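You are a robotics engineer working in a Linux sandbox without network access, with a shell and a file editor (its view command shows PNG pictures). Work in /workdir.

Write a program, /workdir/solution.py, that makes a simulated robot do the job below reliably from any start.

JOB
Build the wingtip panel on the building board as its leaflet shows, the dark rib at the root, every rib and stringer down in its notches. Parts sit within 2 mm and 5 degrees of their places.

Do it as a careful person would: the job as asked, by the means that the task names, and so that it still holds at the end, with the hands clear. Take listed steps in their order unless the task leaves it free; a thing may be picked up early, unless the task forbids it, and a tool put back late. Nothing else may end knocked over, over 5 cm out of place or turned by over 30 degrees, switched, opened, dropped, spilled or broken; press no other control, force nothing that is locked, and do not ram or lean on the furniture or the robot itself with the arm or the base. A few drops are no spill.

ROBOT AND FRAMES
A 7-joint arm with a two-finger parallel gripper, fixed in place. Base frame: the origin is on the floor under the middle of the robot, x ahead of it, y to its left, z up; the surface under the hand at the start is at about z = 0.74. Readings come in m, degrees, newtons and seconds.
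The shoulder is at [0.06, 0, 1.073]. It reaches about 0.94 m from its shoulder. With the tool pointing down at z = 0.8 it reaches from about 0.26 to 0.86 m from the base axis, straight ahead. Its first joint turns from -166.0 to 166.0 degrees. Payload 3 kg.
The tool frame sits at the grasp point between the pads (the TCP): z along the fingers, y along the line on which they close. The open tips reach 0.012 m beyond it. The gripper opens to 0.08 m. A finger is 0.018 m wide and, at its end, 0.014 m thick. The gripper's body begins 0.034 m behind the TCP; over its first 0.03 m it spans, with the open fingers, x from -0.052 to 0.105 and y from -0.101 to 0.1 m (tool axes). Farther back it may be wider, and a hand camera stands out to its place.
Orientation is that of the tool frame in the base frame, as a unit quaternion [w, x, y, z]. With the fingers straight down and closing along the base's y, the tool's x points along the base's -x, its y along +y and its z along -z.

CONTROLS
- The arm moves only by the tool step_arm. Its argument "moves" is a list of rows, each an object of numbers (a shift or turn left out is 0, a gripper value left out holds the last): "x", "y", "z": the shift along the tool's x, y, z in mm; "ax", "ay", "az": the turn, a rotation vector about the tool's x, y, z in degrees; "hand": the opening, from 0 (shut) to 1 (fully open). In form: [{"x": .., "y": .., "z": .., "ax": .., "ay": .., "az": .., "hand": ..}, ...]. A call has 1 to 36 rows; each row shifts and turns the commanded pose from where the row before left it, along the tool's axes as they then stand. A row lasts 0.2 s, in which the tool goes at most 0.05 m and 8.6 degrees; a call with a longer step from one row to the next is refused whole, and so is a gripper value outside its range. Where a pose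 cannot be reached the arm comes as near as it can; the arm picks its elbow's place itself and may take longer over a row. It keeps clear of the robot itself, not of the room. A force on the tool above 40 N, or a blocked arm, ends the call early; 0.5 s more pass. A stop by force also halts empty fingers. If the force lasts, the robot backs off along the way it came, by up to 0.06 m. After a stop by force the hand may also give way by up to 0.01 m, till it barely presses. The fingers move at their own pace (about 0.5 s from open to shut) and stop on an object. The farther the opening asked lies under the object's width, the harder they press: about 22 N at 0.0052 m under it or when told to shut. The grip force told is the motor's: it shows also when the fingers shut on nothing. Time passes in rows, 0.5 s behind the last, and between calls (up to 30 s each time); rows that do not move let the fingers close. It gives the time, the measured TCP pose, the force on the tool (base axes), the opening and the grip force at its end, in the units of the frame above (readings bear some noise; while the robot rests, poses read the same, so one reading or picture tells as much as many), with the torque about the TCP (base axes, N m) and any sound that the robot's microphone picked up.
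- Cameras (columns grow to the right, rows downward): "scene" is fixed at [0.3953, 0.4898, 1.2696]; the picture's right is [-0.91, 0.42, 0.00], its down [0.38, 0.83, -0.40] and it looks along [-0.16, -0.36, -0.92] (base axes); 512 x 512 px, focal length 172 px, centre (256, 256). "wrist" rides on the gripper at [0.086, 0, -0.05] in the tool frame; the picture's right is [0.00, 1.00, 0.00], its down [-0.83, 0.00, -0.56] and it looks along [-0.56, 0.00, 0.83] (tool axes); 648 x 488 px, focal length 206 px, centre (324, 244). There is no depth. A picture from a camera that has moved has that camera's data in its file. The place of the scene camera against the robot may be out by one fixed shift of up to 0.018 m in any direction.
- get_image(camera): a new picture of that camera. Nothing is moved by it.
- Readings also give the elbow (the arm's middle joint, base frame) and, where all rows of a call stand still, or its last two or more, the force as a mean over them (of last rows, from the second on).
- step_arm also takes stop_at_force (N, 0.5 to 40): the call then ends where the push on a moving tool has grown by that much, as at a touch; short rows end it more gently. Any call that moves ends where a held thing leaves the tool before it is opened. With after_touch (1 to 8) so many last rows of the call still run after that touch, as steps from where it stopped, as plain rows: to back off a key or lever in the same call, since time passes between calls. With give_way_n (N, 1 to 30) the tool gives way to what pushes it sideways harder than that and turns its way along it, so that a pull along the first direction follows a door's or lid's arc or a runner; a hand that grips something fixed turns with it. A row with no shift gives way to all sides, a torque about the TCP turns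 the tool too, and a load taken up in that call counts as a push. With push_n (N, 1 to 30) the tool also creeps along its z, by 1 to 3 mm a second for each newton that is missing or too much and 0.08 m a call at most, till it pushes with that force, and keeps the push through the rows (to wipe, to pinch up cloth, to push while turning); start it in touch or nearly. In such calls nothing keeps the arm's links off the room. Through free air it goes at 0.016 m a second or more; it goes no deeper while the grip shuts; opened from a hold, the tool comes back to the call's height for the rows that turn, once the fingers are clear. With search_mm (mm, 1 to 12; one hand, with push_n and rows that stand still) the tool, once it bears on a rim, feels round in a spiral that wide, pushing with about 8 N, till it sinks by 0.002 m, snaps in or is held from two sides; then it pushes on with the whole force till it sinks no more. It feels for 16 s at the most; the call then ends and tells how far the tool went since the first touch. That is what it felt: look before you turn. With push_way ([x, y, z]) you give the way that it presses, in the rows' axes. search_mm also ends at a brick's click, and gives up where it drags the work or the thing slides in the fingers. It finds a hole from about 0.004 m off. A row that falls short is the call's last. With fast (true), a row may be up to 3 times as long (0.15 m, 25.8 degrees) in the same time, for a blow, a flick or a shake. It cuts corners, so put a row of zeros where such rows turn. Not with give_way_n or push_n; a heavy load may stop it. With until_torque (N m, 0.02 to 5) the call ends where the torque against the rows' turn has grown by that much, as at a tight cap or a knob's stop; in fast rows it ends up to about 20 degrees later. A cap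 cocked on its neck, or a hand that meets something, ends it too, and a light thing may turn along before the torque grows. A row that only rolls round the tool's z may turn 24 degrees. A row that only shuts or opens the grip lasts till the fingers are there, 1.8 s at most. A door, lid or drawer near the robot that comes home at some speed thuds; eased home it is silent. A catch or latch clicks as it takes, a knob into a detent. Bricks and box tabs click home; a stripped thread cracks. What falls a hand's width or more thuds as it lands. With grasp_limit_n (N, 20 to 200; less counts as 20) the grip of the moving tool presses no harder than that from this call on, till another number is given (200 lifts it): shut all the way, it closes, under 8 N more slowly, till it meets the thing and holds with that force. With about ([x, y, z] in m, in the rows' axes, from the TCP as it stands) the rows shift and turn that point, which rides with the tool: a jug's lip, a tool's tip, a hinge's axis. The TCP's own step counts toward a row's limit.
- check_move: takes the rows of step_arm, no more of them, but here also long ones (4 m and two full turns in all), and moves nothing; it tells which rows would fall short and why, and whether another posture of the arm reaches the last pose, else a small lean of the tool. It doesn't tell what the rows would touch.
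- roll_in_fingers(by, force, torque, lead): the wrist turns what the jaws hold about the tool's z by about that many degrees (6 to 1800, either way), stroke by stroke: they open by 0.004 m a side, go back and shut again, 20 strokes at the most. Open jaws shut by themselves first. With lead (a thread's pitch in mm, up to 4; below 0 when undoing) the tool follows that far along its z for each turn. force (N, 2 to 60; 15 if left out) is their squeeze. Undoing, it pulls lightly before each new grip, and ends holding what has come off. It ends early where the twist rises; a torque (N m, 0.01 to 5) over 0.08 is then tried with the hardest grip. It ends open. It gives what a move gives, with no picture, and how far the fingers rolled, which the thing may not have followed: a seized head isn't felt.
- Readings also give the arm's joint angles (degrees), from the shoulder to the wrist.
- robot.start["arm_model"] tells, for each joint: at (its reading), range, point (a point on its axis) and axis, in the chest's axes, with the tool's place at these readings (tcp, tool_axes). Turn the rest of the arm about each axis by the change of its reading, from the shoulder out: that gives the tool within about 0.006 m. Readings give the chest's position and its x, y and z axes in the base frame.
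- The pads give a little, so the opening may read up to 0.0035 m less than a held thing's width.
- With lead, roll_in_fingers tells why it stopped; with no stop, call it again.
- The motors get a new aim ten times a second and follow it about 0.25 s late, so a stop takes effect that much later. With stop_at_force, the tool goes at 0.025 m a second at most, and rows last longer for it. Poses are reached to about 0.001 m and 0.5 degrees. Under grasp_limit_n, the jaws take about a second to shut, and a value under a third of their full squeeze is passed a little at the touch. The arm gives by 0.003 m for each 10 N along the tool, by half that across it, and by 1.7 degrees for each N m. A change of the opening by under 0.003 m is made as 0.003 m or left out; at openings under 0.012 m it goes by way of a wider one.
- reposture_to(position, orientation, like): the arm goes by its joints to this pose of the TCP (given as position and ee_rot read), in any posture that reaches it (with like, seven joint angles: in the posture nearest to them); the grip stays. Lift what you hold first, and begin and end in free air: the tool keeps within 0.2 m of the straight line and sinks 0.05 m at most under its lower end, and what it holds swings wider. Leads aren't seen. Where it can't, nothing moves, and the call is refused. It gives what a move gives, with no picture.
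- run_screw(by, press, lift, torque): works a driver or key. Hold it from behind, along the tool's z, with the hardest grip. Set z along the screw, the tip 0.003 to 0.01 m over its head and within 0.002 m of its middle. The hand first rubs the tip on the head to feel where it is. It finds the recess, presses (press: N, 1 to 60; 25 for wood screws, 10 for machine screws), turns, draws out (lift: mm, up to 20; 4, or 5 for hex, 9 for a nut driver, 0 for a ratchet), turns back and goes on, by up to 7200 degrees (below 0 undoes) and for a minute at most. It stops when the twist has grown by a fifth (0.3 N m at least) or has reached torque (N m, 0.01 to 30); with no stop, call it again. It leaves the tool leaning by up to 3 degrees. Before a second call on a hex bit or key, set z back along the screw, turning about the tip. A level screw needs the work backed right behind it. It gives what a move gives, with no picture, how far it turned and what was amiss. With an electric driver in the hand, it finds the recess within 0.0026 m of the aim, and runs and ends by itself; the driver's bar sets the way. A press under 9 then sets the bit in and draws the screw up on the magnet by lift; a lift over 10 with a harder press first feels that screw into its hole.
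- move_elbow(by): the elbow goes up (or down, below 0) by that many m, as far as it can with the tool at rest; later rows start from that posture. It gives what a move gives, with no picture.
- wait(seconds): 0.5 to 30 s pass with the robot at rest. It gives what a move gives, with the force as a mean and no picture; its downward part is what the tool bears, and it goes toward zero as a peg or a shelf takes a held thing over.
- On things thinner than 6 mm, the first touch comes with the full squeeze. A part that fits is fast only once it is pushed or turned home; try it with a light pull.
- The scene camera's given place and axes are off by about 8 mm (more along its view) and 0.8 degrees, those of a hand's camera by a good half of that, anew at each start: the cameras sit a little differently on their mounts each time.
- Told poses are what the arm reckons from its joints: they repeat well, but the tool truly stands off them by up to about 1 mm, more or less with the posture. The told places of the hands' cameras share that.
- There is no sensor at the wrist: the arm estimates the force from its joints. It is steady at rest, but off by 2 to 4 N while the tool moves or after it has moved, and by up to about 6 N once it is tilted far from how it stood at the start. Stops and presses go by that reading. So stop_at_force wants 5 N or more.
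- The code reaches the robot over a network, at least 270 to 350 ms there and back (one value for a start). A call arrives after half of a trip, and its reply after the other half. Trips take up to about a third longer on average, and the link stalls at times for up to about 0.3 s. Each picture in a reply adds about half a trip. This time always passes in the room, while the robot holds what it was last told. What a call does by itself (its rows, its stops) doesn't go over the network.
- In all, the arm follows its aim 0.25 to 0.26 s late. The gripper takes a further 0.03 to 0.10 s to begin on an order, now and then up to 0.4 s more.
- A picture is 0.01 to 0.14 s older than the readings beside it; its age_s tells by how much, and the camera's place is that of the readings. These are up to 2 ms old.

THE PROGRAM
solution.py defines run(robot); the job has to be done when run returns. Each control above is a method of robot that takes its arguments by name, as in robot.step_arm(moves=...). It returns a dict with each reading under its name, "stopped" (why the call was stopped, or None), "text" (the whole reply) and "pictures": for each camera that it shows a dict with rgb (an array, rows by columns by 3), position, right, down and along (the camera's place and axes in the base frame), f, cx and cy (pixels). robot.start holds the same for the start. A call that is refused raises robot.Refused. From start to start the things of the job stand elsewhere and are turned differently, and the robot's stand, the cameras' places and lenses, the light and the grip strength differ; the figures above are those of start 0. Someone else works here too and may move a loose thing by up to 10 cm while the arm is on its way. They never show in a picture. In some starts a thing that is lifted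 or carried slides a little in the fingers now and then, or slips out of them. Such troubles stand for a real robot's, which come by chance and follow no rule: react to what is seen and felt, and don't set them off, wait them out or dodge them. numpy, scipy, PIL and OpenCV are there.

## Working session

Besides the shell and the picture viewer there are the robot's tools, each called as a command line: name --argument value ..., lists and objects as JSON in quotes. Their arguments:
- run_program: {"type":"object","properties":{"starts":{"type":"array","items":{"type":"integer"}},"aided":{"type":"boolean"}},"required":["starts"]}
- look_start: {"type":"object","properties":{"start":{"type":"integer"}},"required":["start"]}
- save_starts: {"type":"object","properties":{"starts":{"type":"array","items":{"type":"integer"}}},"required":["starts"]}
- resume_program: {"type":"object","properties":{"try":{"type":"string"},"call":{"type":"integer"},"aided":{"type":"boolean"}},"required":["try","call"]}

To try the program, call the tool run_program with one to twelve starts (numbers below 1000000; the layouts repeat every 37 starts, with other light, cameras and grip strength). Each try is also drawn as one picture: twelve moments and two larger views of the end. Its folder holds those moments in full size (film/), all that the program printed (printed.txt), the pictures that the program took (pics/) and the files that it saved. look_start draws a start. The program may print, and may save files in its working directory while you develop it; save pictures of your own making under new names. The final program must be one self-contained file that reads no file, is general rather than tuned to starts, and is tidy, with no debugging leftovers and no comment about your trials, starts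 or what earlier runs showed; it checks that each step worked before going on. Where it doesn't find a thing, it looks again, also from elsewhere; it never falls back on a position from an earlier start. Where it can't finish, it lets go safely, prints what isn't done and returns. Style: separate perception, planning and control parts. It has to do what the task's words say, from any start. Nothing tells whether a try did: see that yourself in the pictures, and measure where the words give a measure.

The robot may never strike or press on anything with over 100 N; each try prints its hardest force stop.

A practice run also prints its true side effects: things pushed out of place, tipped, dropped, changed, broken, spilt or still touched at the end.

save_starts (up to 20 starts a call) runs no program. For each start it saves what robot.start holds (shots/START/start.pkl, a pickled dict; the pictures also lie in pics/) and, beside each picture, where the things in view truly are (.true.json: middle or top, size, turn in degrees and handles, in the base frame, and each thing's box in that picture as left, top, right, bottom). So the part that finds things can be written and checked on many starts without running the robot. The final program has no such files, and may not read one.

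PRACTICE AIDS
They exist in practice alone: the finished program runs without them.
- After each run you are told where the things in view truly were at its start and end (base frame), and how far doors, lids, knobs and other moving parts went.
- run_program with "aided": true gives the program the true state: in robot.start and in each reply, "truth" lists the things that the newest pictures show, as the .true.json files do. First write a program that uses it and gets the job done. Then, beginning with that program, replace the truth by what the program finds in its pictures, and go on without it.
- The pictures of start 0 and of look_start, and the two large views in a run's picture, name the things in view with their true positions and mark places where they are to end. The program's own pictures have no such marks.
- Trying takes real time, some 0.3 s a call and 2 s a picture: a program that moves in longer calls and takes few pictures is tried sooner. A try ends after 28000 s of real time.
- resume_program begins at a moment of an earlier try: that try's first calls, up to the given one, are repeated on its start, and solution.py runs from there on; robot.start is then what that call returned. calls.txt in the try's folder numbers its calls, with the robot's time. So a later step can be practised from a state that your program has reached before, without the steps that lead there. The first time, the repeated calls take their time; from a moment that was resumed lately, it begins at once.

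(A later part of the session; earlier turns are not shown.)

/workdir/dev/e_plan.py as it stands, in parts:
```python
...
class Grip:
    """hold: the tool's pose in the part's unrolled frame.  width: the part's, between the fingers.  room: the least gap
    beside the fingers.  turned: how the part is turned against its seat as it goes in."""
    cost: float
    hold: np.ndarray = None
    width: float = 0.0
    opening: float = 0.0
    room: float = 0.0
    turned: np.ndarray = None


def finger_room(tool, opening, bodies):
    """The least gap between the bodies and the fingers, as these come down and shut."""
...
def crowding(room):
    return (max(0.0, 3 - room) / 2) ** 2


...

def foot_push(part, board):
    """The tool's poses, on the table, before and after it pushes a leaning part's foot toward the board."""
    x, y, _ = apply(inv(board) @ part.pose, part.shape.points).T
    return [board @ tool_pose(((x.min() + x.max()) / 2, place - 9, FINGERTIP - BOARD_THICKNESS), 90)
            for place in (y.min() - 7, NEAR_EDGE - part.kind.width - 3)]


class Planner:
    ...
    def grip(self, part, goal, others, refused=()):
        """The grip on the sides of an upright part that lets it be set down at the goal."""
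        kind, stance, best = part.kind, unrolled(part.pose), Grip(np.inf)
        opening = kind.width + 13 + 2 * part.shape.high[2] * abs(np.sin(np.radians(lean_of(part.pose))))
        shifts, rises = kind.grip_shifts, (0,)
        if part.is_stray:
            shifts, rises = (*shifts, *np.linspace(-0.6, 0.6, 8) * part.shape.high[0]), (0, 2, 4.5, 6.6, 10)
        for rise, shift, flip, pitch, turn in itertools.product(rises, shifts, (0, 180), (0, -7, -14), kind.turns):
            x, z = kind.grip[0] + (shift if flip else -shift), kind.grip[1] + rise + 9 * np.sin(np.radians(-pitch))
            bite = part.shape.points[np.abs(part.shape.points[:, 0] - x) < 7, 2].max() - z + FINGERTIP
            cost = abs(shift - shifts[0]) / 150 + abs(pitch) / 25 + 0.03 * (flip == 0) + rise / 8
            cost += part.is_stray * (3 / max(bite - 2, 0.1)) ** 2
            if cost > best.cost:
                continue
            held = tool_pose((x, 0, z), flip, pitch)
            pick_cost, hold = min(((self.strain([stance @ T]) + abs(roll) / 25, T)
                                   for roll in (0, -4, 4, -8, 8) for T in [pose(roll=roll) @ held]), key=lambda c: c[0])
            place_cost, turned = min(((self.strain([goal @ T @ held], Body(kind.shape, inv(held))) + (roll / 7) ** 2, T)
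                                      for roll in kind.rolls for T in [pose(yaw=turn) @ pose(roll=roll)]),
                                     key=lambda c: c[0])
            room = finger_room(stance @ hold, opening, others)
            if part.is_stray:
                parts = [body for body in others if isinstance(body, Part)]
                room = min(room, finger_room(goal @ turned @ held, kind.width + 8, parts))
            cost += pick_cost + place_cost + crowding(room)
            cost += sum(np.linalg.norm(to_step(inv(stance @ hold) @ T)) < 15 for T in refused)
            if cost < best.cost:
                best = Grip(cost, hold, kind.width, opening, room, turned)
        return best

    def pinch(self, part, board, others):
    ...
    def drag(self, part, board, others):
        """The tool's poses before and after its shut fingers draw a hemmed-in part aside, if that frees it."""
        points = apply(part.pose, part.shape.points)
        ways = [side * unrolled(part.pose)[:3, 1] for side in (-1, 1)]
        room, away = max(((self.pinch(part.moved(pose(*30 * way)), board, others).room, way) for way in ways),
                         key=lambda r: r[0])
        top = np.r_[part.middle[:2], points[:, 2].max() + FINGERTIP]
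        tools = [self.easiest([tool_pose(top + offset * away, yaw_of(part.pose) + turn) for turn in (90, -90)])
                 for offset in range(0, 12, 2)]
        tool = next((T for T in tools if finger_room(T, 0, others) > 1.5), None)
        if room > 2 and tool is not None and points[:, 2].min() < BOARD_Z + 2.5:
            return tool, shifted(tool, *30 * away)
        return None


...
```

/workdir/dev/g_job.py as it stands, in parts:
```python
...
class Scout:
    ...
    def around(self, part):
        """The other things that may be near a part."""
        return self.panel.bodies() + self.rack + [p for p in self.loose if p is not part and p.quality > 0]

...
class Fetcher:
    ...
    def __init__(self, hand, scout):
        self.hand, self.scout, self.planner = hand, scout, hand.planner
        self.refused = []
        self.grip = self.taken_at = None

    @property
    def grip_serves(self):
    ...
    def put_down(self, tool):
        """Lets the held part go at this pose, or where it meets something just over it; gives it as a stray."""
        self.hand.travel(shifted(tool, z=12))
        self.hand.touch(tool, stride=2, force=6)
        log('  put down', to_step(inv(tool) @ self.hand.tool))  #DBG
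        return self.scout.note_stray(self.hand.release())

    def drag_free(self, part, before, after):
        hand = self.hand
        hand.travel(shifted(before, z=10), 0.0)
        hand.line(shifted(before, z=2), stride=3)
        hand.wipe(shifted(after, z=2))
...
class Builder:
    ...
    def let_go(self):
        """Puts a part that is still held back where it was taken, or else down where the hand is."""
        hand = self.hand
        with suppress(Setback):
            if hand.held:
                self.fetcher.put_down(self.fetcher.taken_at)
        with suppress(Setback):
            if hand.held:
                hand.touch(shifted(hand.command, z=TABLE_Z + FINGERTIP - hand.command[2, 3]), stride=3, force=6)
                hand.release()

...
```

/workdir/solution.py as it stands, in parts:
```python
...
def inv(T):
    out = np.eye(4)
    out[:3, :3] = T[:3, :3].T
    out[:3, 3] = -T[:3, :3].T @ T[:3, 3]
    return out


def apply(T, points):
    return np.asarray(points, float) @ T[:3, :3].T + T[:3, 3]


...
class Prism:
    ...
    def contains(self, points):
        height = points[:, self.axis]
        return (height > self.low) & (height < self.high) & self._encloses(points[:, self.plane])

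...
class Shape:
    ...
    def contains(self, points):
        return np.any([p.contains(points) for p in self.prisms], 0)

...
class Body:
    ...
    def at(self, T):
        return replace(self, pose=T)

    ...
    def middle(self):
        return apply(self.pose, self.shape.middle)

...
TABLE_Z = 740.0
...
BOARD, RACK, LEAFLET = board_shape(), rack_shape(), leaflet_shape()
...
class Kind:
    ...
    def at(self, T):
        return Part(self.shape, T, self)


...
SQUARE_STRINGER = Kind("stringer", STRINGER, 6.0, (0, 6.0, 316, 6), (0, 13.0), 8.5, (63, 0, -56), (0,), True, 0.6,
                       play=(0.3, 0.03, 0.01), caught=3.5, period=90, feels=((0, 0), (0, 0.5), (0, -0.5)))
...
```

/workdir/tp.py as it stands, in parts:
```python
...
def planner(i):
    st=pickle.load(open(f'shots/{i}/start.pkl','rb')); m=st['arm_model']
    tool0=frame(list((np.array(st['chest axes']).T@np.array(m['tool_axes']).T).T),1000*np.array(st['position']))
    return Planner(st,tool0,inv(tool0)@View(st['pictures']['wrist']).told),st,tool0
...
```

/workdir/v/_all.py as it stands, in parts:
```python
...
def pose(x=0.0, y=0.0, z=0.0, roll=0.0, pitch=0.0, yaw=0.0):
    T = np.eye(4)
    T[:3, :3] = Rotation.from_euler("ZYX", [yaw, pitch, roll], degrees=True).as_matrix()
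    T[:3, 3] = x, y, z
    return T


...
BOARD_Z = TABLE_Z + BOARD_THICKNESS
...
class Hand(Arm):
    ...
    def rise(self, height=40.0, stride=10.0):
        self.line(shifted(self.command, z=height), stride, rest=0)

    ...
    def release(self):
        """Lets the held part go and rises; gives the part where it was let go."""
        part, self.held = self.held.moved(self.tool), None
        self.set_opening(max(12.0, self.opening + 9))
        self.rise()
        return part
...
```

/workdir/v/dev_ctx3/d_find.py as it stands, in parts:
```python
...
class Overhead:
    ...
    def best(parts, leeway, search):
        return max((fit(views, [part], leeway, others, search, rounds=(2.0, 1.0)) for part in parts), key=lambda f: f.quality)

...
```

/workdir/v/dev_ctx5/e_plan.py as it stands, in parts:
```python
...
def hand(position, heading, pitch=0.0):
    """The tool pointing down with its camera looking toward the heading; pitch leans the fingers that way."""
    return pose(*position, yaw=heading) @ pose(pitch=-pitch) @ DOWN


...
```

```bash
cd /workdir && sed -n 270,310p dev/g_job.py && cat dev/f_control.py && cat dev/e9a.py dev/e9.py
```

```text
            part = scout.locate(seat.kind)
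            self.take(part, self.planner.grip(part, scout.panel.pose @ seat.place, scout.around(part), self.refused))
        return self.hand.held is not None

    def retrieve(self, stray, seat):
        """Takes a stray; one that lies on its side is first stood up against the board's edge.  Where the fingers
        lack room, it is left for later."""
        scout, planner, board, facing = self.scout, self.planner, self.scout.panel.pose, self.scout.panel.facing
        for _ in range(6):
            if not scout.recover(stray, [board @ seat.place]):
                return False
            for turn in seat.kind.turns:
                if not seat.faults and is_in_place(seat, inv(board) @ stray.pose @ pose(yaw=turn), (1, 1, 6)):
                    seat.filled = inv(board) @ stray.pose @ pose(yaw=turn)
                    scout.loose.remove(stray)
                    return True
            if leans_on(stray, facing):
                self.push_upright(stray)
                continue
            if abs(lean_of(stray.pose)) < UPRIGHT:
                grip = planner.grip(stray, board @ seat.place, scout.around(stray), self.refused)
            else:
                grip = planner.pinch(stray, facing, scout.around(stray))
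            if grip.room < 1: log('no room', grip.room)  #DBG
            if grip.room < 1 and (way := planner.drag(stray, facing, scout.around(stray))):
                self.drag_free(stray, *way)
                continue
            if grip.room < -0.5 and seat.tries <= PATIENCE:
                return False
            self.take(stray, grip)
            if self.hand.holds_upright():
                return True
            stray = self.put_down(perch(self.hand.held, facing))
        return False

    def take(self, part, grip):
        """Looks at the part from just over it, takes it and lifts it."""
        hand, scout, name = self.hand, self.scout, part.kind.name
        log('grip', grip.cost, to_step(grip.hold @ DOWN), to_step(grip.turned), grip.opening, grip.room)  #DBG
        self.grip, self.taken_at = grip, unrolled(part.pose) @ grip.hold
        hand.travel(shifted(self.taken_at, z=self.APPROACH), grip.opening)
# ======================================================================================
# Control
# ======================================================================================


class Setback(Exception):
    """A step did not work and is tried again from a fresh look."""


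class Slip(Setback):
    def __init__(self, part):
        super().__init__(f"the {part.kind.name} has slipped out of the fingers")
        self.part = part


class BoardMoved(Setback):
    def __init__(self):
        super().__init__("the board is no longer where it was seen")


class Hindrance(Setback):
    """The hand did not get where it was sent; a part that it holds is better taken anew."""


class OutOfReach(Hindrance):
    def __init__(self):
        super().__init__("the arm does not reach a pose that it needs")


class Arm:
    """Moves the tool through poses in the base frame and keeps the latest readings."""

    FULL_OPENING = 80.0
    ROWS_PER_CALL = 36

    def __init__(self, robot):
        self.robot = robot
        self._note(robot.start)
        axes = np.asarray(robot.start["arm_model"]["tool_axes"]) @ np.asarray(robot.start["chest axes"])
        self.command = self.tool = frame(list(axes), self.tool[:3, 3])

    def _note(self, reply):
        w, x, y, z = reply["ee_rot"]
        self.tool = np.eye(4)
        self.tool[:3, :3] = Rotation.from_quat([x, y, z, w]).as_matrix()
        self.tool[:3, 3] = 1000 * np.asarray(reply["position"])
        self.opening = 1000 * reply["grip_width"]
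        self.force = np.asarray(reply["contact_force"], float)
        self.torque = np.asarray(reply["ft_torque"], float)  #DBG
        self.joints = [float(angle) for angle in reply["joint angles"]]
        self.reply = reply

    def _call(self, control, **arguments):
        try:
            self._note(control(**arguments))
        except self.robot.Refused as refusal:
            self.command = self.tool
            raise Setback(f"the robot refused a move: {refusal}") from None

    def run(self, poses, opening=None, **options):
        """Goes through the poses, one a row where a row is long enough; gives the reason if the robot stopped early."""
        poses = [T for a, b in zip([self.command] + poses, poses) for T in straight(a, b, 48.0, 8.4)]
        for first in range(0, len(poses), self.ROWS_PER_CALL):
            path = [self.command] + poses[first:first + self.ROWS_PER_CALL]
            rows = [dict(zip(("x", "y", "z", "ax", "ay", "az"), map(float, to_step(inv(a) @ b))))
                    for a, b in zip(path, path[1:])]
            self.command = path[-1]
            if opening is not None:
                rows[0]["hand"] = float(np.clip(opening / self.FULL_OPENING, 0, 1))
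            self._call(self.robot.step_arm, moves=rows, **options)
            stopped = self.reply["stopped"]
            if stopped:
                self.command = self.tool if "measured" in stopped else nearest_on(path, self.tool)
                return stopped
            if "out of reach" in self.reply["text"]:
                log('OUTOFREACH', self.joints, [l for l in self.reply['text'].split('\n') if 'reach' in l])  #DBG
                self.command = self.tool
                raise OutOfReach()
        return None

    def line(self, goal, stride=40.0, turn=7.0, rest=1, **options):
        """Goes straight to the goal with at most that stride and turn in a row."""
        return self.run(straight(self.command, goal, stride, turn) + [goal] * rest, **options)

    def set_opening(self, opening, **options):
        return self.run([self.command], opening, **options)

    def raise_elbow(self):
        self._call(self.robot.move_elbow, by=0.3)

    def reposture(self, T, like):
        x, y, z, w = Rotation.from_matrix(T[:3, :3]).as_quat().tolist()
        self._call(self.robot.reposture_to, position=(T[:3, 3] / 1000).tolist(), orientation=[w, x, y, z], like=like)
        self.command = self.tool

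    def picture(self, camera):
        return self.robot.get_image(camera=camera)["pictures"][camera]


class Hand(Arm):
    """The arm with its camera, its planner and the part that it holds, posed in the tool's frame."""

    def __init__(self, robot):
        super().__init__(robot)
        self.camera = HandCamera(self)
        self.planner = Planner(robot.start, self.tool, self.camera.mount)
        self.held = None

    def load(self):
        return [self.held.moved(self.tool)] if self.held else []

    def run(self, poses, opening=None, **options):
        """As Arm.run, but a lost part, or a stop where no touch was sought, is a setback."""
        stopped = super().run(poses, opening, **options)
        if self.held and (self.opening < 1.8 or "left the tool" in (stopped or "")):
            part, self.held = self.held.moved(self.tool), None
            raise Slip(part)
        if stopped and "stop_at_force" not in options:
            raise Hindrance(f"the arm was stopped: {stopped}")
        return stopped

    def ease_posture(self):
        """Keeps the elbow over the arm's line.  A twisted or fully stretched arm starts afresh from high up."""
        _, lift, twist, bend, *_ = self.joints
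        if abs(twist) > 100 or bend < 27 or lift < -75:
            log('UNWIND', self.joints)  #DBG
            bearing = self.planner.bearing(self.tool[:3, 3])
            rest = tool_pose(self.planner.point_at(bearing, 500, TABLE_Z + 340), bearing)
            with suppress(OutOfReach):
                Arm.run(self, self.planner.route(self.command, rest, self.held))
            self.reposture(rest, [bearing, 0, 0, 128, 0, 53, 0])
        elif abs(twist) > 28:
            self.raise_elbow()

    def travel(self, goal, opening=None):
        """Goes to the goal by the planner's route."""
        for _ in range(3):
            with suppress(OutOfReach):
                self.ease_posture()
                self.run(self.planner.route(self.command, goal, self.held) + [goal], opening)
                astray = to_step(inv(self.command) @ self.tool)
                if np.linalg.norm(astray) < 2.5:
                    self.command = self.command @ from_step(0.4 * astray)
                    return
                log('ASTRAY', astray, self.joints)  #DBG
                self.command = self.tool
        raise OutOfReach()

    def touch(self, goal, stride, force):
        """Goes gently toward the goal; tells whether it met something on the way."""
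        return bool(self.line(goal, stride, stop_at_force=force))

    def touch_down(self, tool):
        """Creeps down to the surface that the fingertips are about to meet at this pose, and lifts them just off it."""
        if self.touch(shifted(tool, z=4), 4, 8) or self.touch(shifted(tool, z=-2), 0.8, 6):
            self.rise(1.0)

    def wipe(self, goal):
        """Presses the fingertips on what is just under them and draws it along to the goal."""
        try:
            self.run([self.command] * 6 + straight(self.command, goal, 3.0, 7.0), push_n=7)
        finally:
            self.command = self.tool

    def rise(self, height=40.0, stride=10.0):
        self.line(shifted(self.command, z=height), stride, rest=0)

    def grasp(self, part, grip):
        """Shuts the fingers on the part.  Where they find it too thick or too thin, or something fixed pulls them
        aside, they open and rise again."""
        idle = self.force
        with suppress(Setback):
            self.set_opening(0)
        log('  shut', self.opening, grip.width, self.force)  #DBG
        width, lean = self.opening + 1.0, abs(lean_of(part.pose))
        is_loose = np.linalg.norm((self.force - idle)[:2]) < 7
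        if is_loose and abs(lean - 90) > 15 and abs(width - part.kind.width) < 2.2:
            squared = part.rolled(180 - lean_of(part.pose)) if lean > 90 else part.at(unrolled(part.pose))
            self.held = part.at(between_pads(inv(self.tool) @ squared.pose))
        elif is_loose and lean > UPRIGHT and abs(width - grip.width) < 4.5:
            self.held = part.moved(inv(self.tool))
        else:
            self.set_opening(max(grip.opening, self.opening + 6))
            self.rise()
        return self.held is not None

    def see_hold(self, view, others, play=None):
        """Updates the part's pose in the hand from a view and gives the part in the base frame."""
        part = self.held.moved(view.tool)
        seen = fit_held(view, part, others, play or part.kind.play)
        log('  hold' if not play else '  HOLD', to_step(inv(part.pose) @ seen.pose), seen.support, seen.lengthwise, self.opening)  #DBG
        self.held.pose = inv(view.tool) @ seen.pose
        return part.at(seen.pose)

    def holds_upright(self):
        return abs(lean_of(DOWN @ self.held.pose)) < 10

    def release(self):
        """Lets the held part go and rises; gives the part where it was let go."""
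        part, self.held = self.held.moved(self.tool), None
        self.set_opening(max(12.0, self.opening + 9))
        self.rise()
        return part
SEED=7; MAXTRIES=99
def PLAN(rng):
    mode=lambda: ('carry',float(0.15+0.7*rng.random()))
    return {int(rng.integers(3,9)):mode(),int(rng.integers(9,11)):mode(),'last':10}
_PLAN={}; _CUR=[None]
_work,_approach,_rise,_insert,_next=Builder.work_on,Setter.approach,Hand.rise,Setter.insert,Builder.next_seat
def _w(self,seat):
    _CUR[0]=self.scout.panel.seats.index(seat); _B[0]=self; _work(self,seat)
def _a(self,seat):
    m=_PLAN.get(_CUR[0])
    if m and m[0]=='carry': del _PLAN[_CUR[0]]; _DROP[0]=(m[1],self.hand.opening+1,5); log('INJECT',m)
    return _approach(self,seat)
def _r(self,height=40.0,stride=10.0):
    m=_PLAN.get(_CUR[0])
    if m and m[0]=='lift' and self.held and height==25: del _PLAN[_CUR[0]]; _DROP[0]=(0.99,self.opening+1,2); height=12+25*m[1]; log('INJECT',m)
    return _rise(self,height,stride)
def _n(self):
    for i in _PLAN.get('skip',()): self.scout.panel.seats[i].tries=99
    s=_next(self)
    return s if s and self.scout.panel.seats.index(s)<=_PLAN['last'] and s.tries<MAXTRIES else None
Builder.work_on,Setter.approach,Hand.rise,Builder.next_seat=_w,_a,_r,_n
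_run0=run
def run(robot):
    rng=np.random.default_rng(int(abs(robot.start['position'][1])*1e5)+SEED)
    _PLAN.update(PLAN(rng)); log('PLAN',_PLAN); _run0(robot)
```

```bash
cd /workdir && cat dev/b_models.py; ls runs | tail; ls runs/048* | head -30
```

```text
# ======================================================================================
# The kit, the furniture of the job and the gripper
# ======================================================================================

RIB_PITCH = 56.0
STATIONS = [RIB_PITCH * (k - 2.5) for k in range(6)]
HALF_SPAN = 158.0
NOTCH = 4.6
UPRIGHT = 28.0
TABLE_Z = 740.0
BOARD_THICKNESS, PAPER, BRACKET_HEIGHT, REST_HEIGHT, RACK_FLOOR = 16.0, 0.8, 9.0, 14.0, 8.0
NEAR_EDGE, FAR_EDGE = -106.0, 104.0
BOARD_Z = TABLE_Z + BOARD_THICKNESS
LANES = {"trailing edge": (-75.0, 22.0), "leading edge": (73.0, 16.0), "spar": (19.0, 6.0)}
STRINGER_SEATS = ((-21.0, 16.0), (43.9, 21.9))
NOTCH_RIM, LEAD_IN = 5.2, 1.6
RACK_SLOTS = (-85.0, -51.0, -17.0, 17.0, 51.0, 85.0)
LEAFLET_SIZE, LEAFLET_LEAN = (420.0, 193.0, 265.0), 30.0


def notched_strip(whole, notched):
    cuts = [-HALF_SPAN] + [x + side * NOTCH / 2 for x in STATIONS for side in (-1, 1)] + [HALF_SPAN]
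    return Shape([whole] + [Prism("yz", notched, a, b) for a, b in zip(cuts[::2], cuts[1::2])])


def leading_edge_shape():
    nose = [(-1, 0), (4.3, 0), (7, 2), (8, 6), (7, 10.5), (3.3, 13.9), (-1, 16.4)]
    return notched_strip(Prism("yz", nose, -HALF_SPAN, HALF_SPAN), [(-8, 0), (-1, 0), (-1, 16.4), (-8, 19)])


def trailing_edge_shape():
    tail = [(-11, 0), (3, 0), (3, 8.5), (-11, 4)]
    return notched_strip(Prism("yz", tail, -HALF_SPAN, HALF_SPAN), [(3, 0), (11, 0), (11, 10.8), (3, 8.5)])


def spar_shape():
    return notched_strip(block(-HALF_SPAN, HALF_SPAN, -3, 3, 0, 11), rectangle(-3, 3, 11, 22))


def rib_shape():
    outline = [(-71.5, 0), (-71.5, 8.35), (-24.45, 21.45), (-24.45, 15.9), (-17.55, 15.9), (-17.55, 23.1), (2, 27.6),
               (25, 29.9), (40.55, 28.3), (40.55, 21.85), (47.35, 21.85), (47.35, 26.95), (58.5, 24.1),
               (71.5, 16.8), (71.5, 0), (22.3, 0), (22.3, 11.15), (15.75, 11.15), (15.75, 0)]
    turn = np.radians(np.arange(0, 360, 30))
    holes = [np.column_stack([x + r * np.cos(turn), z + r * np.sin(turn)])
             for x, z, r in ((-36.9, 8.8, 4.1), (-1, 12.8, 7.1), (32, 12.8, 5.1))]
    return Shape([Prism("xz", outline, -2.12, 2.12, holes)], spacing=1.0)


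def board_shape():
    prisms = [block(-180, 180, NEAR_EDGE, FAR_EDGE, -BOARD_THICKNESS, -0.1)]
    lines = [((x + side, -71, PAPER), (x + side, 71, PAPER)) for x in STATIONS for side in (-2, 2)]
    for middle, width in LANES.values():
        gap, out = width / 2 + 0.45, width / 2 + 6.3
        bracket = [(147.8, gap), (147.8, out), (169.7, out), (169.7, -out),
                   (147.8, -out), (147.8, -gap), (158.5, -gap), (158.5, gap)]
        prisms += [Prism("xy", [(end * x, middle + y) for x, y in bracket], PAPER, BRACKET_HEIGHT) for end in (-1, 1)]
        lines += [((-145, y, PAPER), (145, y, PAPER)) for y in (middle - width / 2, middle + width / 2)]
    paper = [(x, y, PAPER) for x, y in rectangle(-175.15, 175.15, -101.15, 99.15)]
    return Shape(prisms, list(zip(paper, paper[1:] + paper[:1])), lines,
                 covers=[block(-175, 175, -101, 99, -1, PAPER - 0.1)])


def rack_shape():
    """The ribs stand along its x."""
    rails = [block(x - 2.4, x + 2.4, -100, 100, 7.2, 11.5) for x in (-77.1, 77.1)]
    return Shape([block(-80.8, 80.8, -100, 100, 0, 7.2)] + rails)


def leaflet_shape():
    """Its origin is the middle of the sheet's lower edge; the sheet leans back toward y."""
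    width, _, height = LEAFLET_SIZE
    back = height * np.tan(np.radians(LEAFLET_LEAN))
    return Shape([Prism("yz", [(0, 0), (1, 0), (back + 1, height), (back, height)], -width / 2, width / 2)])


def gripper_bodies(tool, opening):
    return [Body(FINGER, tool @ pose(yaw=turn) @ pose(y=opening / 2)) for turn in (0, 180)] + [Body(PALM, tool)]


LEADING_EDGE, TRAILING_EDGE, SPAR, RIB = leading_edge_shape(), trailing_edge_shape(), spar_shape(), rib_shape()
STRINGER = Shape([block(-HALF_SPAN, HALF_SPAN, -3, 3, 0, 6)])
END_FOR_END = pose(y=NEAR_EDGE + FAR_EDGE, yaw=180)
BOARD, RACK, LEAFLET = board_shape(), rack_shape(), leaflet_shape()
FINGER = Shape([Prism("yz", [(-0.7, 13), (15.5, 13), (15.5, -4), (28, -20), (28, -36), (9, -36), (9, -20),
                             (6, -7), (-0.7, -7)], -10.5, 10.5)])
PALM = Shape([block(-30, 30, -101, 101, -60, -35)])


@dataclass(eq=False)
class Kind:
    """A kind of part, and how it is handled.

    crest: the x, z, length and width of its top as it shows from above.
    grip: the TCP's x and z in the part's frame.
    entry: how far over its seat it begins to engage.
    grip_shifts: how far toward the hand camera the grip may be moved, the best first.
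    rolls: how far it may lean as it goes into its seat.
    symmetric: whether it fits its seat either way round.
    tolerance: how well it is lined up before it goes down.
    play: how far it may shift along the pads between two pictures, in x, z and pitch.
    caught: the height over its seat below which it is surely in.
    period: the roll after which it looks the same.
    overhang: how far it juts over the board's edge when it is set on its side there to be stood up.
    feels: the offsets, along and across, that are tried where it is held up.
    """
    name: str
    shape: Shape
    width: float
    crest: tuple
    grip: tuple
    entry: float
    grip_shifts: tuple = (0, -28, 28, -56, 56)
    rolls: tuple = (0, -3, 3, -6, 6)
    symmetric: bool = False
    tolerance: float = 0.28
    play: tuple = (0.3, 0.7, 1.0)
    caught: float = 4.0
    period: int = 360
    overhang: float = 18.5
    feels: tuple = ((0, 0), (0, 0.5), (0, -0.5), (0.5, 0), (-0.5, 0))

    @property
    def turns(self):
        return (0, 180) if self.symmetric else (0,)

    def at(self, T):
        return Part(self.shape, T, self)


TRAILING = Kind("trailing edge", TRAILING_EDGE, 22.0, (0, 7.5, 316, 22), (0, 9.7), BRACKET_HEIGHT, caught=6.5)
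LEADING = Kind("leading edge", LEADING_EDGE, 16.0, (0, 14.5, 316, 14), (0, 11.5), BRACKET_HEIGHT,
               caught=5.0, overhang=12.0)
SLOTTED_SPAR = Kind("spar", SPAR, 6.0, (0, 22.0, 316, 6), (0, 20.0), BRACKET_HEIGHT, (0, -56, 56), (0,), True,
                    overhang=13.5)
PLAIN_RIB = Kind("rib", RIB, 4.0, (0, 22.0, 143, 5), (3, 23.5), 22.0, (0,), (0,), play=(0.03, 0.03, 0.03), caught=5.0,
                 overhang=20.5, feels=((0, 0), (-0.5, 0), (0.5, 0), (-1, 0), (-0.3, 0.4), (-0.3, -0.4), (1, 0)))
DARK_RIB = replace(PLAIN_RIB, name="dark rib")
SQUARE_STRINGER = Kind("stringer", STRINGER, 6.0, (0, 6.0, 316, 6), (0, 13.0), 8.5, (63, 0, -56), (0,), True, 0.6,
                       play=(0.3, 0.03, 0.01), caught=3.5, period=90, feels=((0, 0), (0, 0.5), (0, -0.5)))


@dataclass(eq=False)
class Part(Body):
    """quality tells how well it was seen.  A stray is one that has fallen or was let go out of place."""
    kind: Kind = None
    quality: float = 0.0
    is_stray: bool = False

    @property
    def is_pale(self):
        return self.kind is not DARK_RIB


@dataclass(eq=False)
class Seat:
    """place: where its part belongs, in the board's frame.  filled: where that part was last seen there.
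    tries: how often it was worked on.  faults: how often its part was found amiss."""
    kind: Kind
    place: np.ndarray
    filled: np.ndarray = None
    is_checked: bool = False
    tries: int = 0
    faults: int = 0

    def __str__(self):
        return f"{self.kind.name} at x {self.place[0, 3]:.0f}, y {self.place[1, 3]:.0f} mm"


def building_order():
    """The seats in the leaflet's order."""
    seats = [Seat(kind, pose(y=LANES[kind.name][0])) for kind in (TRAILING, LEADING, SLOTTED_SPAR)]
    seats += [Seat(PLAIN_RIB if x > STATIONS[0] else DARK_RIB, pose(x, yaw=90)) for x in STATIONS]
    return seats + [Seat(SQUARE_STRINGER, pose(y=y, z=z)) for y, z in STRINGER_SEATS]
048_start102
048_start103
048_start104
048_start105
048_start106
048_start107
048_start108
048_start97
048_start98
048_start99
runs/048_start100:
calls.txt
film
film.png
pics
printed.txt
solution.py

runs/048_start101:
calls.txt
film
film.png
pics
printed.txt
solution.py

runs/048_start102:
calls.txt
film
film.png
pics
printed.txt
solution.py

runs/048_start103:
calls.txt
film
film.png
pics
printed.txt
```

```bash
cd /workdir && cp -r dev v/dev_ctx9 && python3 - <<'EOF'
import re
p='dev/e_plan.py'; s=open(p).read()
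old='''            room = finger_room(stance @ hold, opening, others)
            if part.is_stray:
                parts = [body for body in others if isinstance(body, Part)]
                room = min(room, finger_room(goal @ turned @ held, kind.width + 8, parts))
            cost += pick_cost + place_cost + crowding(room)
'''
new='''            room = least = finger_room(stance @ hold, opening, others)
            if part.is_stray:
                parts = [body for body in others if isinstance(body, Part)]
                least = min(room, finger_room(goal @ turned @ held, kind.width + 8, parts))
            cost += pick_cost + place_cost + crowding(least)
'''
assert old in s; s=s.replace(old,new)
old='''                best = Grip(cost, hold, kind.width, opening, room, turned)
'''
new='''                best = Grip(cost, hold, kind.width, opening, room, turned)
                best.least = least  #DBG
'''
assert old in s; s=s.replace(old,new)
old='''    beside the fingers.  turned:'''
new='''    beside the fingers as they take it.  turned:'''
assert old in s; s=s.replace(old,new)
old='''        if room > 2 and tool is not None and points[:, 2].min() < BOARD_Z + 2.5:
'''
new='''        lies_flat = abs(part.pose[2, 0]) < 0.03 and points[:, 2].min() < BOARD_Z + 2.5
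        if room > 2 and tool is not None and lies_flat:
'''
assert old in s; s=s.replace(old,new)
open(p,'w').write(s)

p='dev/g_job.py'; s=open(p).read()
old='''        self.refused = []
        self.grip = self.taken_at = None
'''
new='''        self.refused = []
        self.drags = Counter()
        self.grip = self.taken_at = None
'''
assert old in s; s=s.replace(old,new)
old='''            if grip.room < 1 and (way := planner.drag(stray, facing, scout.around(stray))):
                self.drag_free(stray, *way)
'''
new='''            may_drag = grip.room < 1 and self.drags[stray.kind] < 3
            if may_drag and (way := planner.drag(stray, facing, scout.around(stray))):
                self.drags[stray.kind] += 1
                self.drag_free(stray, *way)
'''
assert old in s; s=s.replace(old,new)
s=s.replace("grip.opening, grip.room)  #DBG","grip.opening, grip.room, getattr(grip, 'least', None))  #DBG")
old='''                hand.release()

    def build(self):
'''
new='''                hand.release()
        with suppress(Setback):
            hand.rise()

    def build(self):
'''
assert old in s; s=s.replace(old,new)
s=s.replace('''"""Puts a part that is still held back where it was taken, or else down where the hand is."""''','''"""Puts a part that is still held back where it was taken, or else down where the hand is, and rises clear."""''')
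open(p,'w').write(s)
EOF
grep -n -A3 "^class Grip" dev/e_plan.py; cat runs/048_start103/printed.txt | head -40; python3 build.py dbg.py
```

```text
34:class Grip:
35-    """hold: the tool's pose in the part's unrolled frame.  width: the part's, between the fingers.  room: the least gap
36-    beside the fingers as they take it.  turned: how the part is turned against its seat as it goes in."""
37-    cost: float
the leading edge has slipped out of the fingers
the stringer has slipped out of the fingers
the arm was stopped: stopped in row 3: the force on the tool passed its limit at 44 N (the readings are from after the stop); the commanded pose is now the measured one
the fallen stringer is not to be had
the fallen stringer is not to be had
the arm was stopped: stopped in row 13: the force on the tool passed its limit at 40 N (the readings are from after the stop); the commanded pose is now the measured one
the arm was stopped: stopped in row 13: the force on the tool passed its limit at 40 N (the readings are from after the stop); the commanded pose is now the measured one
the arm was stopped: stopped in row 13: the force on the tool passed its limit at 40 N (the readings are from after the stop); the commanded pose is now the measured one
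the arm was stopped: stopped in row 11: the force on the tool passed its limit at 40 N (the readings are from after the stop); the commanded pose is now the measured one
the arm was stopped: stopped in row 14: the force on the tool passed its limit at 40 N (the readings are from after the stop); the commanded pose is now the measured one
the arm was stopped: stopped in row 9: the force on the tool passed its limit at 40 N (the readings are from after the stop); the commanded pose is now the measured one
the arm was stopped: stopped in row 8: the force on the tool passed its limit at 40 N (the readings are from after the stop); the commanded pose is now the measured one
the arm was stopped: stopped in row 11: the force on the tool passed its limit at 40 N (the readings are from after the stop); the commanded pose is now the measured one
not done: stringer at x 0, y 44 mm
```

```bash
cd /workdir && grep -n -A12 "def contains" dev/a_geometry.py; grep -n -B1 -A8 "def facing" dev/*.py
```

```text
140:    def contains(self, points):
141-        height = points[:, self.axis]
142-        return (height > self.low) & (height < self.high) & self._encloses(points[:, self.plane])
143-
144-    def blocks(self, eye, points):
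145-        """Which of the straight ways from the eye to the points pass through it."""
146-        way = points - eye
147-        way[np.abs(way) < 1e-9] = 1e-9
148-        a, b = (self.box[0] - eye) / way, (self.box[1] - eye) / way
149-        enter, leave = np.minimum(a, b).max(1).clip(0, None), np.maximum(a, b).min(1).clip(None, 1)
150-        hit = leave > enter
151-        if hit.any():
152-            start = (eye + way[hit] * (enter[hit, None] + 1e-6))[:, self.plane]
--
199:    def contains(self, points):
200-        return np.any([p.contains(points) for p in self.prisms], 0)
201-
202-    def blocks(self, eye, points):
203-        return np.any([p.blocks(eye, points) for p in self.prisms + self.covers], 0)
204-
205-
206-@dataclass(eq=False)
207-class Body:
208-    shape: Shape
209-    pose: np.ndarray
210-
211-    is_pale = False
dev/d_find.py-348-    @property
dev/d_find.py:349:    def facing(self):
dev/d_find.py-350-        """The board's frame, turned end for end where its far edge is the one toward the robot."""
dev/d_find.py-351-        return min(self.pose, self.pose @ END_FOR_END, key=lambda T: np.linalg.norm(apply(T, (0, NEAR_EDGE, 0))))
dev/d_find.py-352-
dev/d_find.py-353-    def parts(self, but=None):
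dev/d_find.py-354-        return [s.kind.at(self.pose @ s.filled) for s in self.seats if s.filled is not None and s is not but]
dev/d_find.py-355-
dev/d_find.py-356-    def bodies(self, but=None):
dev/d_find.py-357-        return [Body(BOARD, self.pose)] + self.parts(but)
```

```bash
cd /workdir && python3 - <<'EOF'
p='dev/e_plan.py'; s=open(p).read()
old='''        lies_flat = abs(part.pose[2, 0]) < 0.03 and points[:, 2].min() < BOARD_Z + 2.5
        if room > 2 and tool is not None and lies_flat:
'''
new='''        if room > 2 and tool is not None and lies_flat(part, board):
'''
assert old in s; s=s.replace(old,new)
old='''def foot_push(part, board):
'''
new='''def lies_flat(part, board):
    """Whether the part lies on the board or on the table with nothing else under it."""
    is_on_board = BOARD.contains(apply(inv(board), [(*part.middle[:2], BOARD_Z - 5)]))[0]
    lowest = apply(part.pose, part.shape.points)[:, 2].min()
    return abs(part.pose[2, 0]) < 0.03 and lowest < (BOARD_Z if is_on_board else TABLE_Z) + 2.5


def foot_push(part, board):
'''
assert old in s; s=s.replace(old,new)
open(p,'w').write(s)
EOF
python3 build.py dbg.py && python3 - <<'EOF'
import solution as S, numpy as np
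b=S.pose(500,100,S.BOARD_Z,yaw=30)
for T in (b@S.pose(z=0.8), S.pose(500,-300,740), S.pose(500,-300,754), S.pose(500,-300,747,pitch=3)):
    print(S.lies_flat(S.SQUARE_STRINGER.at(T), b))
EOF
```

```text
True
True
False
False
```

run_program --starts '[103]'

```text
start 103: the program ran to its end; ended at 586 s after 364 calls; force stops 0; side effects: none; picture: runs/049_start103/film.png
truly, at the start (base frame, m): building board middle [0.381, 0.494, 0.752], turned -47.0 degrees; leading edge strip middle [0.545, 0.328, 0.763], turned 45.0 degrees; trailing edge strip middle [0.577, 0.297, 0.759], turned 45.0 degrees; slotted spar middle [0.692, 0.184, 0.751], turned 53.0 degrees; dark root rib middle [0.128, 0.715, 0.763], turned -68.0 degrees; wing rib middle [0.102, 0.778, 0.763], turned -68.0 degrees; wing rib middle [0.089, 0.81, 0.763], turned -68.0 degrees; wing rib middle [0.115, 0.747, 0.763], turned -68.0 degrees; wing rib middle [0.141, 0.684, 0.763], turned -68.0 degrees; wing rib middle [0.154, 0.652, 0.763], turned -68.0 degrees; square stringer middle [0.605, 0.269, 0.757], turned 45.0 degrees; square stringer middle [0.629, 0.245, 0.757], turned 45.0 degrees; strip rest middle [0.598, 0.276, 0.751], turned 45.0 degrees; leaflet middle [0.516, 0.686, 0.873], turned -46.0 degrees
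truly, at the end (base frame, m): building board middle [0.381, 0.494, 0.752], turned -47.0 degrees; leading edge strip middle [0.435, 0.544, 0.765], turned -47.0 degrees; trailing edge strip middle [0.326, 0.443, 0.761], turned -47.0 degrees; slotted spar middle [0.395, 0.507, 0.767], turned 133.0 degrees; dark root rib middle [0.285, 0.596, 0.771], turned -47.0 degrees; wing rib middle [0.478, 0.393, 0.771], turned -47.0 degrees; wing rib middle [0.439, 0.433, 0.771], turned -47.0 degrees; wing rib middle [0.362, 0.515, 0.771], turned -47.0 degrees; wing rib middle [0.401, 0.474, 0.771], turned -47.0 degrees; wing rib middle [0.323, 0.555, 0.771], turned -47.0 degrees; square stringer middle [0.366, 0.481, 0.775], turned 134.0 degrees; square stringer middle [0.413, 0.525, 0.781], turned 133.0 degrees; strip rest middle [0.598, 0.276, 0.751], turned 45.0 degrees; leaflet middle [0.516, 0.686, 0.873], turned -46.0 degrees
the stringer has slipped out of the fingers
the panel is built
```

```bash
cd /workdir && ls runs/049_start103; grep -n -A40 "SLIP" runs/049_start103/log.txt | cut -c1-200 | head -70
```

```text
calls.txt
film
film.png
joints.txt
log.txt
pics
printed.txt
solution.py
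views.pkl
458:[321] SLIP at [499.  282.4 814.2] [234.4  -60.61  57.59]
459-[321] ===== stringer at x 0, y 44 mm
460-[325] fallen? 30 stringer [540.08 309.76 752.77] 69.89 -0.13 0.86
461-[329]   close [539.99 310.2  752.57] 69.87 0.76 -3.10 0.91 0.82
462-[329] grip 1.37 [-63.   0.  13.   0.  -0.   0.] [  0.   0.   0.   0.   0. 180.] 19.16 48.80 1.39
463-[332]   near [-0.4   0.02  0.2  -0.01  0.04  0.01] 0.96 0.75 189.00
464-[334]   down [ 0.69  0.22  0.55 -0.04 -0.08  0.08] [ 0.2 -2.4  1.7]
465-[335]   shut 4.80 6.00 [ 0.5 -2.3  2.1]
466-[337]   HOLD [-0.21 -0.13 -0.   -0.   -0.   -0.04] 0.94 0.75 4.80
467-[339]   hold [-0.1  -0.02  0.   -0.   -0.    0.  ] 0.89 0.75 4.80
468-[339]   follow 0.76 1896.15 [-0.52 -0.27 -0.6   0.13 -0.01  0.02]
469-[339]   filled [-0.5   0.1   0.21] [-0.29  0.13 -0.18] [-0.35  0.46 -0.09] [-0.33  0.27 -0.13] [-0.36  0.2  -0.12] [-0.17  0.03 -0.2 ]
470-[339]   align 0 [-0.28 -0.63 14.22  0.1  -0.12 -0.19] 0.28 1.16
471-[341]   hold [-0.02 -0.01  0.   -0.   -0.    0.  ] 0.92 0.75 4.80
472-[341]   follow 0.77 1849.80 [ 0.07 -0.24  0.11  0.   -0.01 -0.  ]
473-[341]   filled [-0.5   0.1   0.21] [-0.29  0.13 -0.18] [-0.34  0.46 -0.09] [-0.38  0.31 -0.14] [-0.36  0.25 -0.14] [-0.05  0.05 -0.19]
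474-[341]   align 1 [-0.55  0.39 -0.13  0.14 -0.09  0.15] 0.55 0.79
475-[343]   hold [-0.    0.02  0.   -0.   -0.    0.01] 0.92 0.75 4.80
476-[343]   follow 0.76 1849.40 [-0.02  0.09 -0.06 -0.01 -0.01 -0.01]
477-[343]   filled [-0.5   0.1   0.21] [-0.29  0.13 -0.18] [-0.32  0.47 -0.09] [-0.4   0.33 -0.15] [-0.33  0.29 -0.15] [ 0.03  0.06 -0.18]
478-[343]   align 2 [-0.56  0.31  0.44  0.07 -0.1   0.1 ] 0.56 0.58
479-[344]    stop: stopped in row 6: the force on the tool changed by as much as was asked; the commanded pose now lies on the row's line, as far along as the tool got
480-[344] DOWN True 8.12 6.10 [ 0.5 -0.8  1.9] [ 0.03  0.2  -0.02]
481-[347]   hold [-0.   -0.04  0.    0.   -0.   -0.05] 0.94 0.75 4.80
482-[347]   follow 0.71 1815.52 [-0.09 -0.28  0.03  0.11  0.1   0.  ]
483-[347]   filled [-0.5   0.1   0.21] [-0.29  0.13 -0.18] [-0.34  0.45 -0.09] [-0.5   0.31 -0.16] [-0.42  0.37 -0.18] [-0.02  0.05 -0.17]
484-[347]   slid [-0.1   0.28  4.22  0.18  0.   -0.01] [ 1.  -1.  -0.3]
485-[349] DOWN False 5.51 1.04 [-0.2 -1.9  3.1] [ 0.07  0.14 -0.04]
486-[350]   hold [-0.    0.01  0.    0.   -0.    0.01] 0.93 0.75 4.80
487-[350]   follow 0.74 1797.82 [-0.1   0.12  0.01 -0.11 -0.07  0.02]
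488-[350]   filled [-0.5   0.1   0.21] [-0.29  0.13 -0.18] [-0.35  0.45 -0.09] [-0.55  0.35 -0.16] [-0.39  0.37 -0.19] [ 0.04  0.03 -0.15]
489-[350]   sits (0, 0) [-0.17  0.01  0.94 -0.01 -0.02  0.04]
490-[355]   follow 0.74 2207.07 [ 0.33  0.45 -0.26 -0.15  0.05 -0.  ]
491-[357]   follow 0.77 2216.07 [ 0.22  0.51  0.25 -0.1   0.05  0.04]
492-[357] INSPECT trailing edge at x 0, y -75 mm [-0.62 -0.51  0.14  0.33 -0.02 -0.11] 0.85 0.66 403.20 [0.62 0.81 0.19] 
493-[357] INSPECT leading edge at x 0, y 73 mm [-0.09  0.01  0.67  0.42  0.01  0.05] 0.85 0.72 529.05 [0.09 0.13 0.68] 
494-[357] INSPECT spar at x 0, y 19 mm [-0.32  0.    0.28  1.29  0.04  0.01] 0.93 0.71 327.17 [0.32 0.04 0.4 ] 
495-[357] INSPECT dark rib at x -140, y 0 mm [-0.47  0.05  0.57 -0.5   0.3   0.19] 0.81 0.81 77.97 [0.47 0.29 0.95] 
496-[357] INSPECT rib at x -84, y 0 mm [-0.47  0.13  0.52 -0.53 -0.24 -0.18] 0.78 0.67 108.05 [0.47 0.36 0.83] 
497-[357] INSPECT rib at x -28, y 0 mm [-0.22  0.63  0.38  0.   -0.27  0.01] 0.85 0.65 207.85 [0.22 0.63 0.72] 
498-[357] INSPECT rib at x 28, y 0 mm [-0.2   0.32  0.22 -0.35 -0.19 -0.04] 0.87 0.62 227.25 [0.2  0.37 0.46] 
```

```bash
cd /workdir && cat > dev/e9a.py <<'EOF'
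SEED=11; MAXTRIES=99
def PLAN(rng):
    mode=lambda: ('carry',float(0.05+0.6*rng.random())) if rng.random()<0.65 else ('lift',float(rng.random()))
    return {int(rng.integers(0,9)):mode(),10:mode(),'last':10}
EOF
python3 build.py e9a.py e9.py dbg.py
```

```text
(no output)
```

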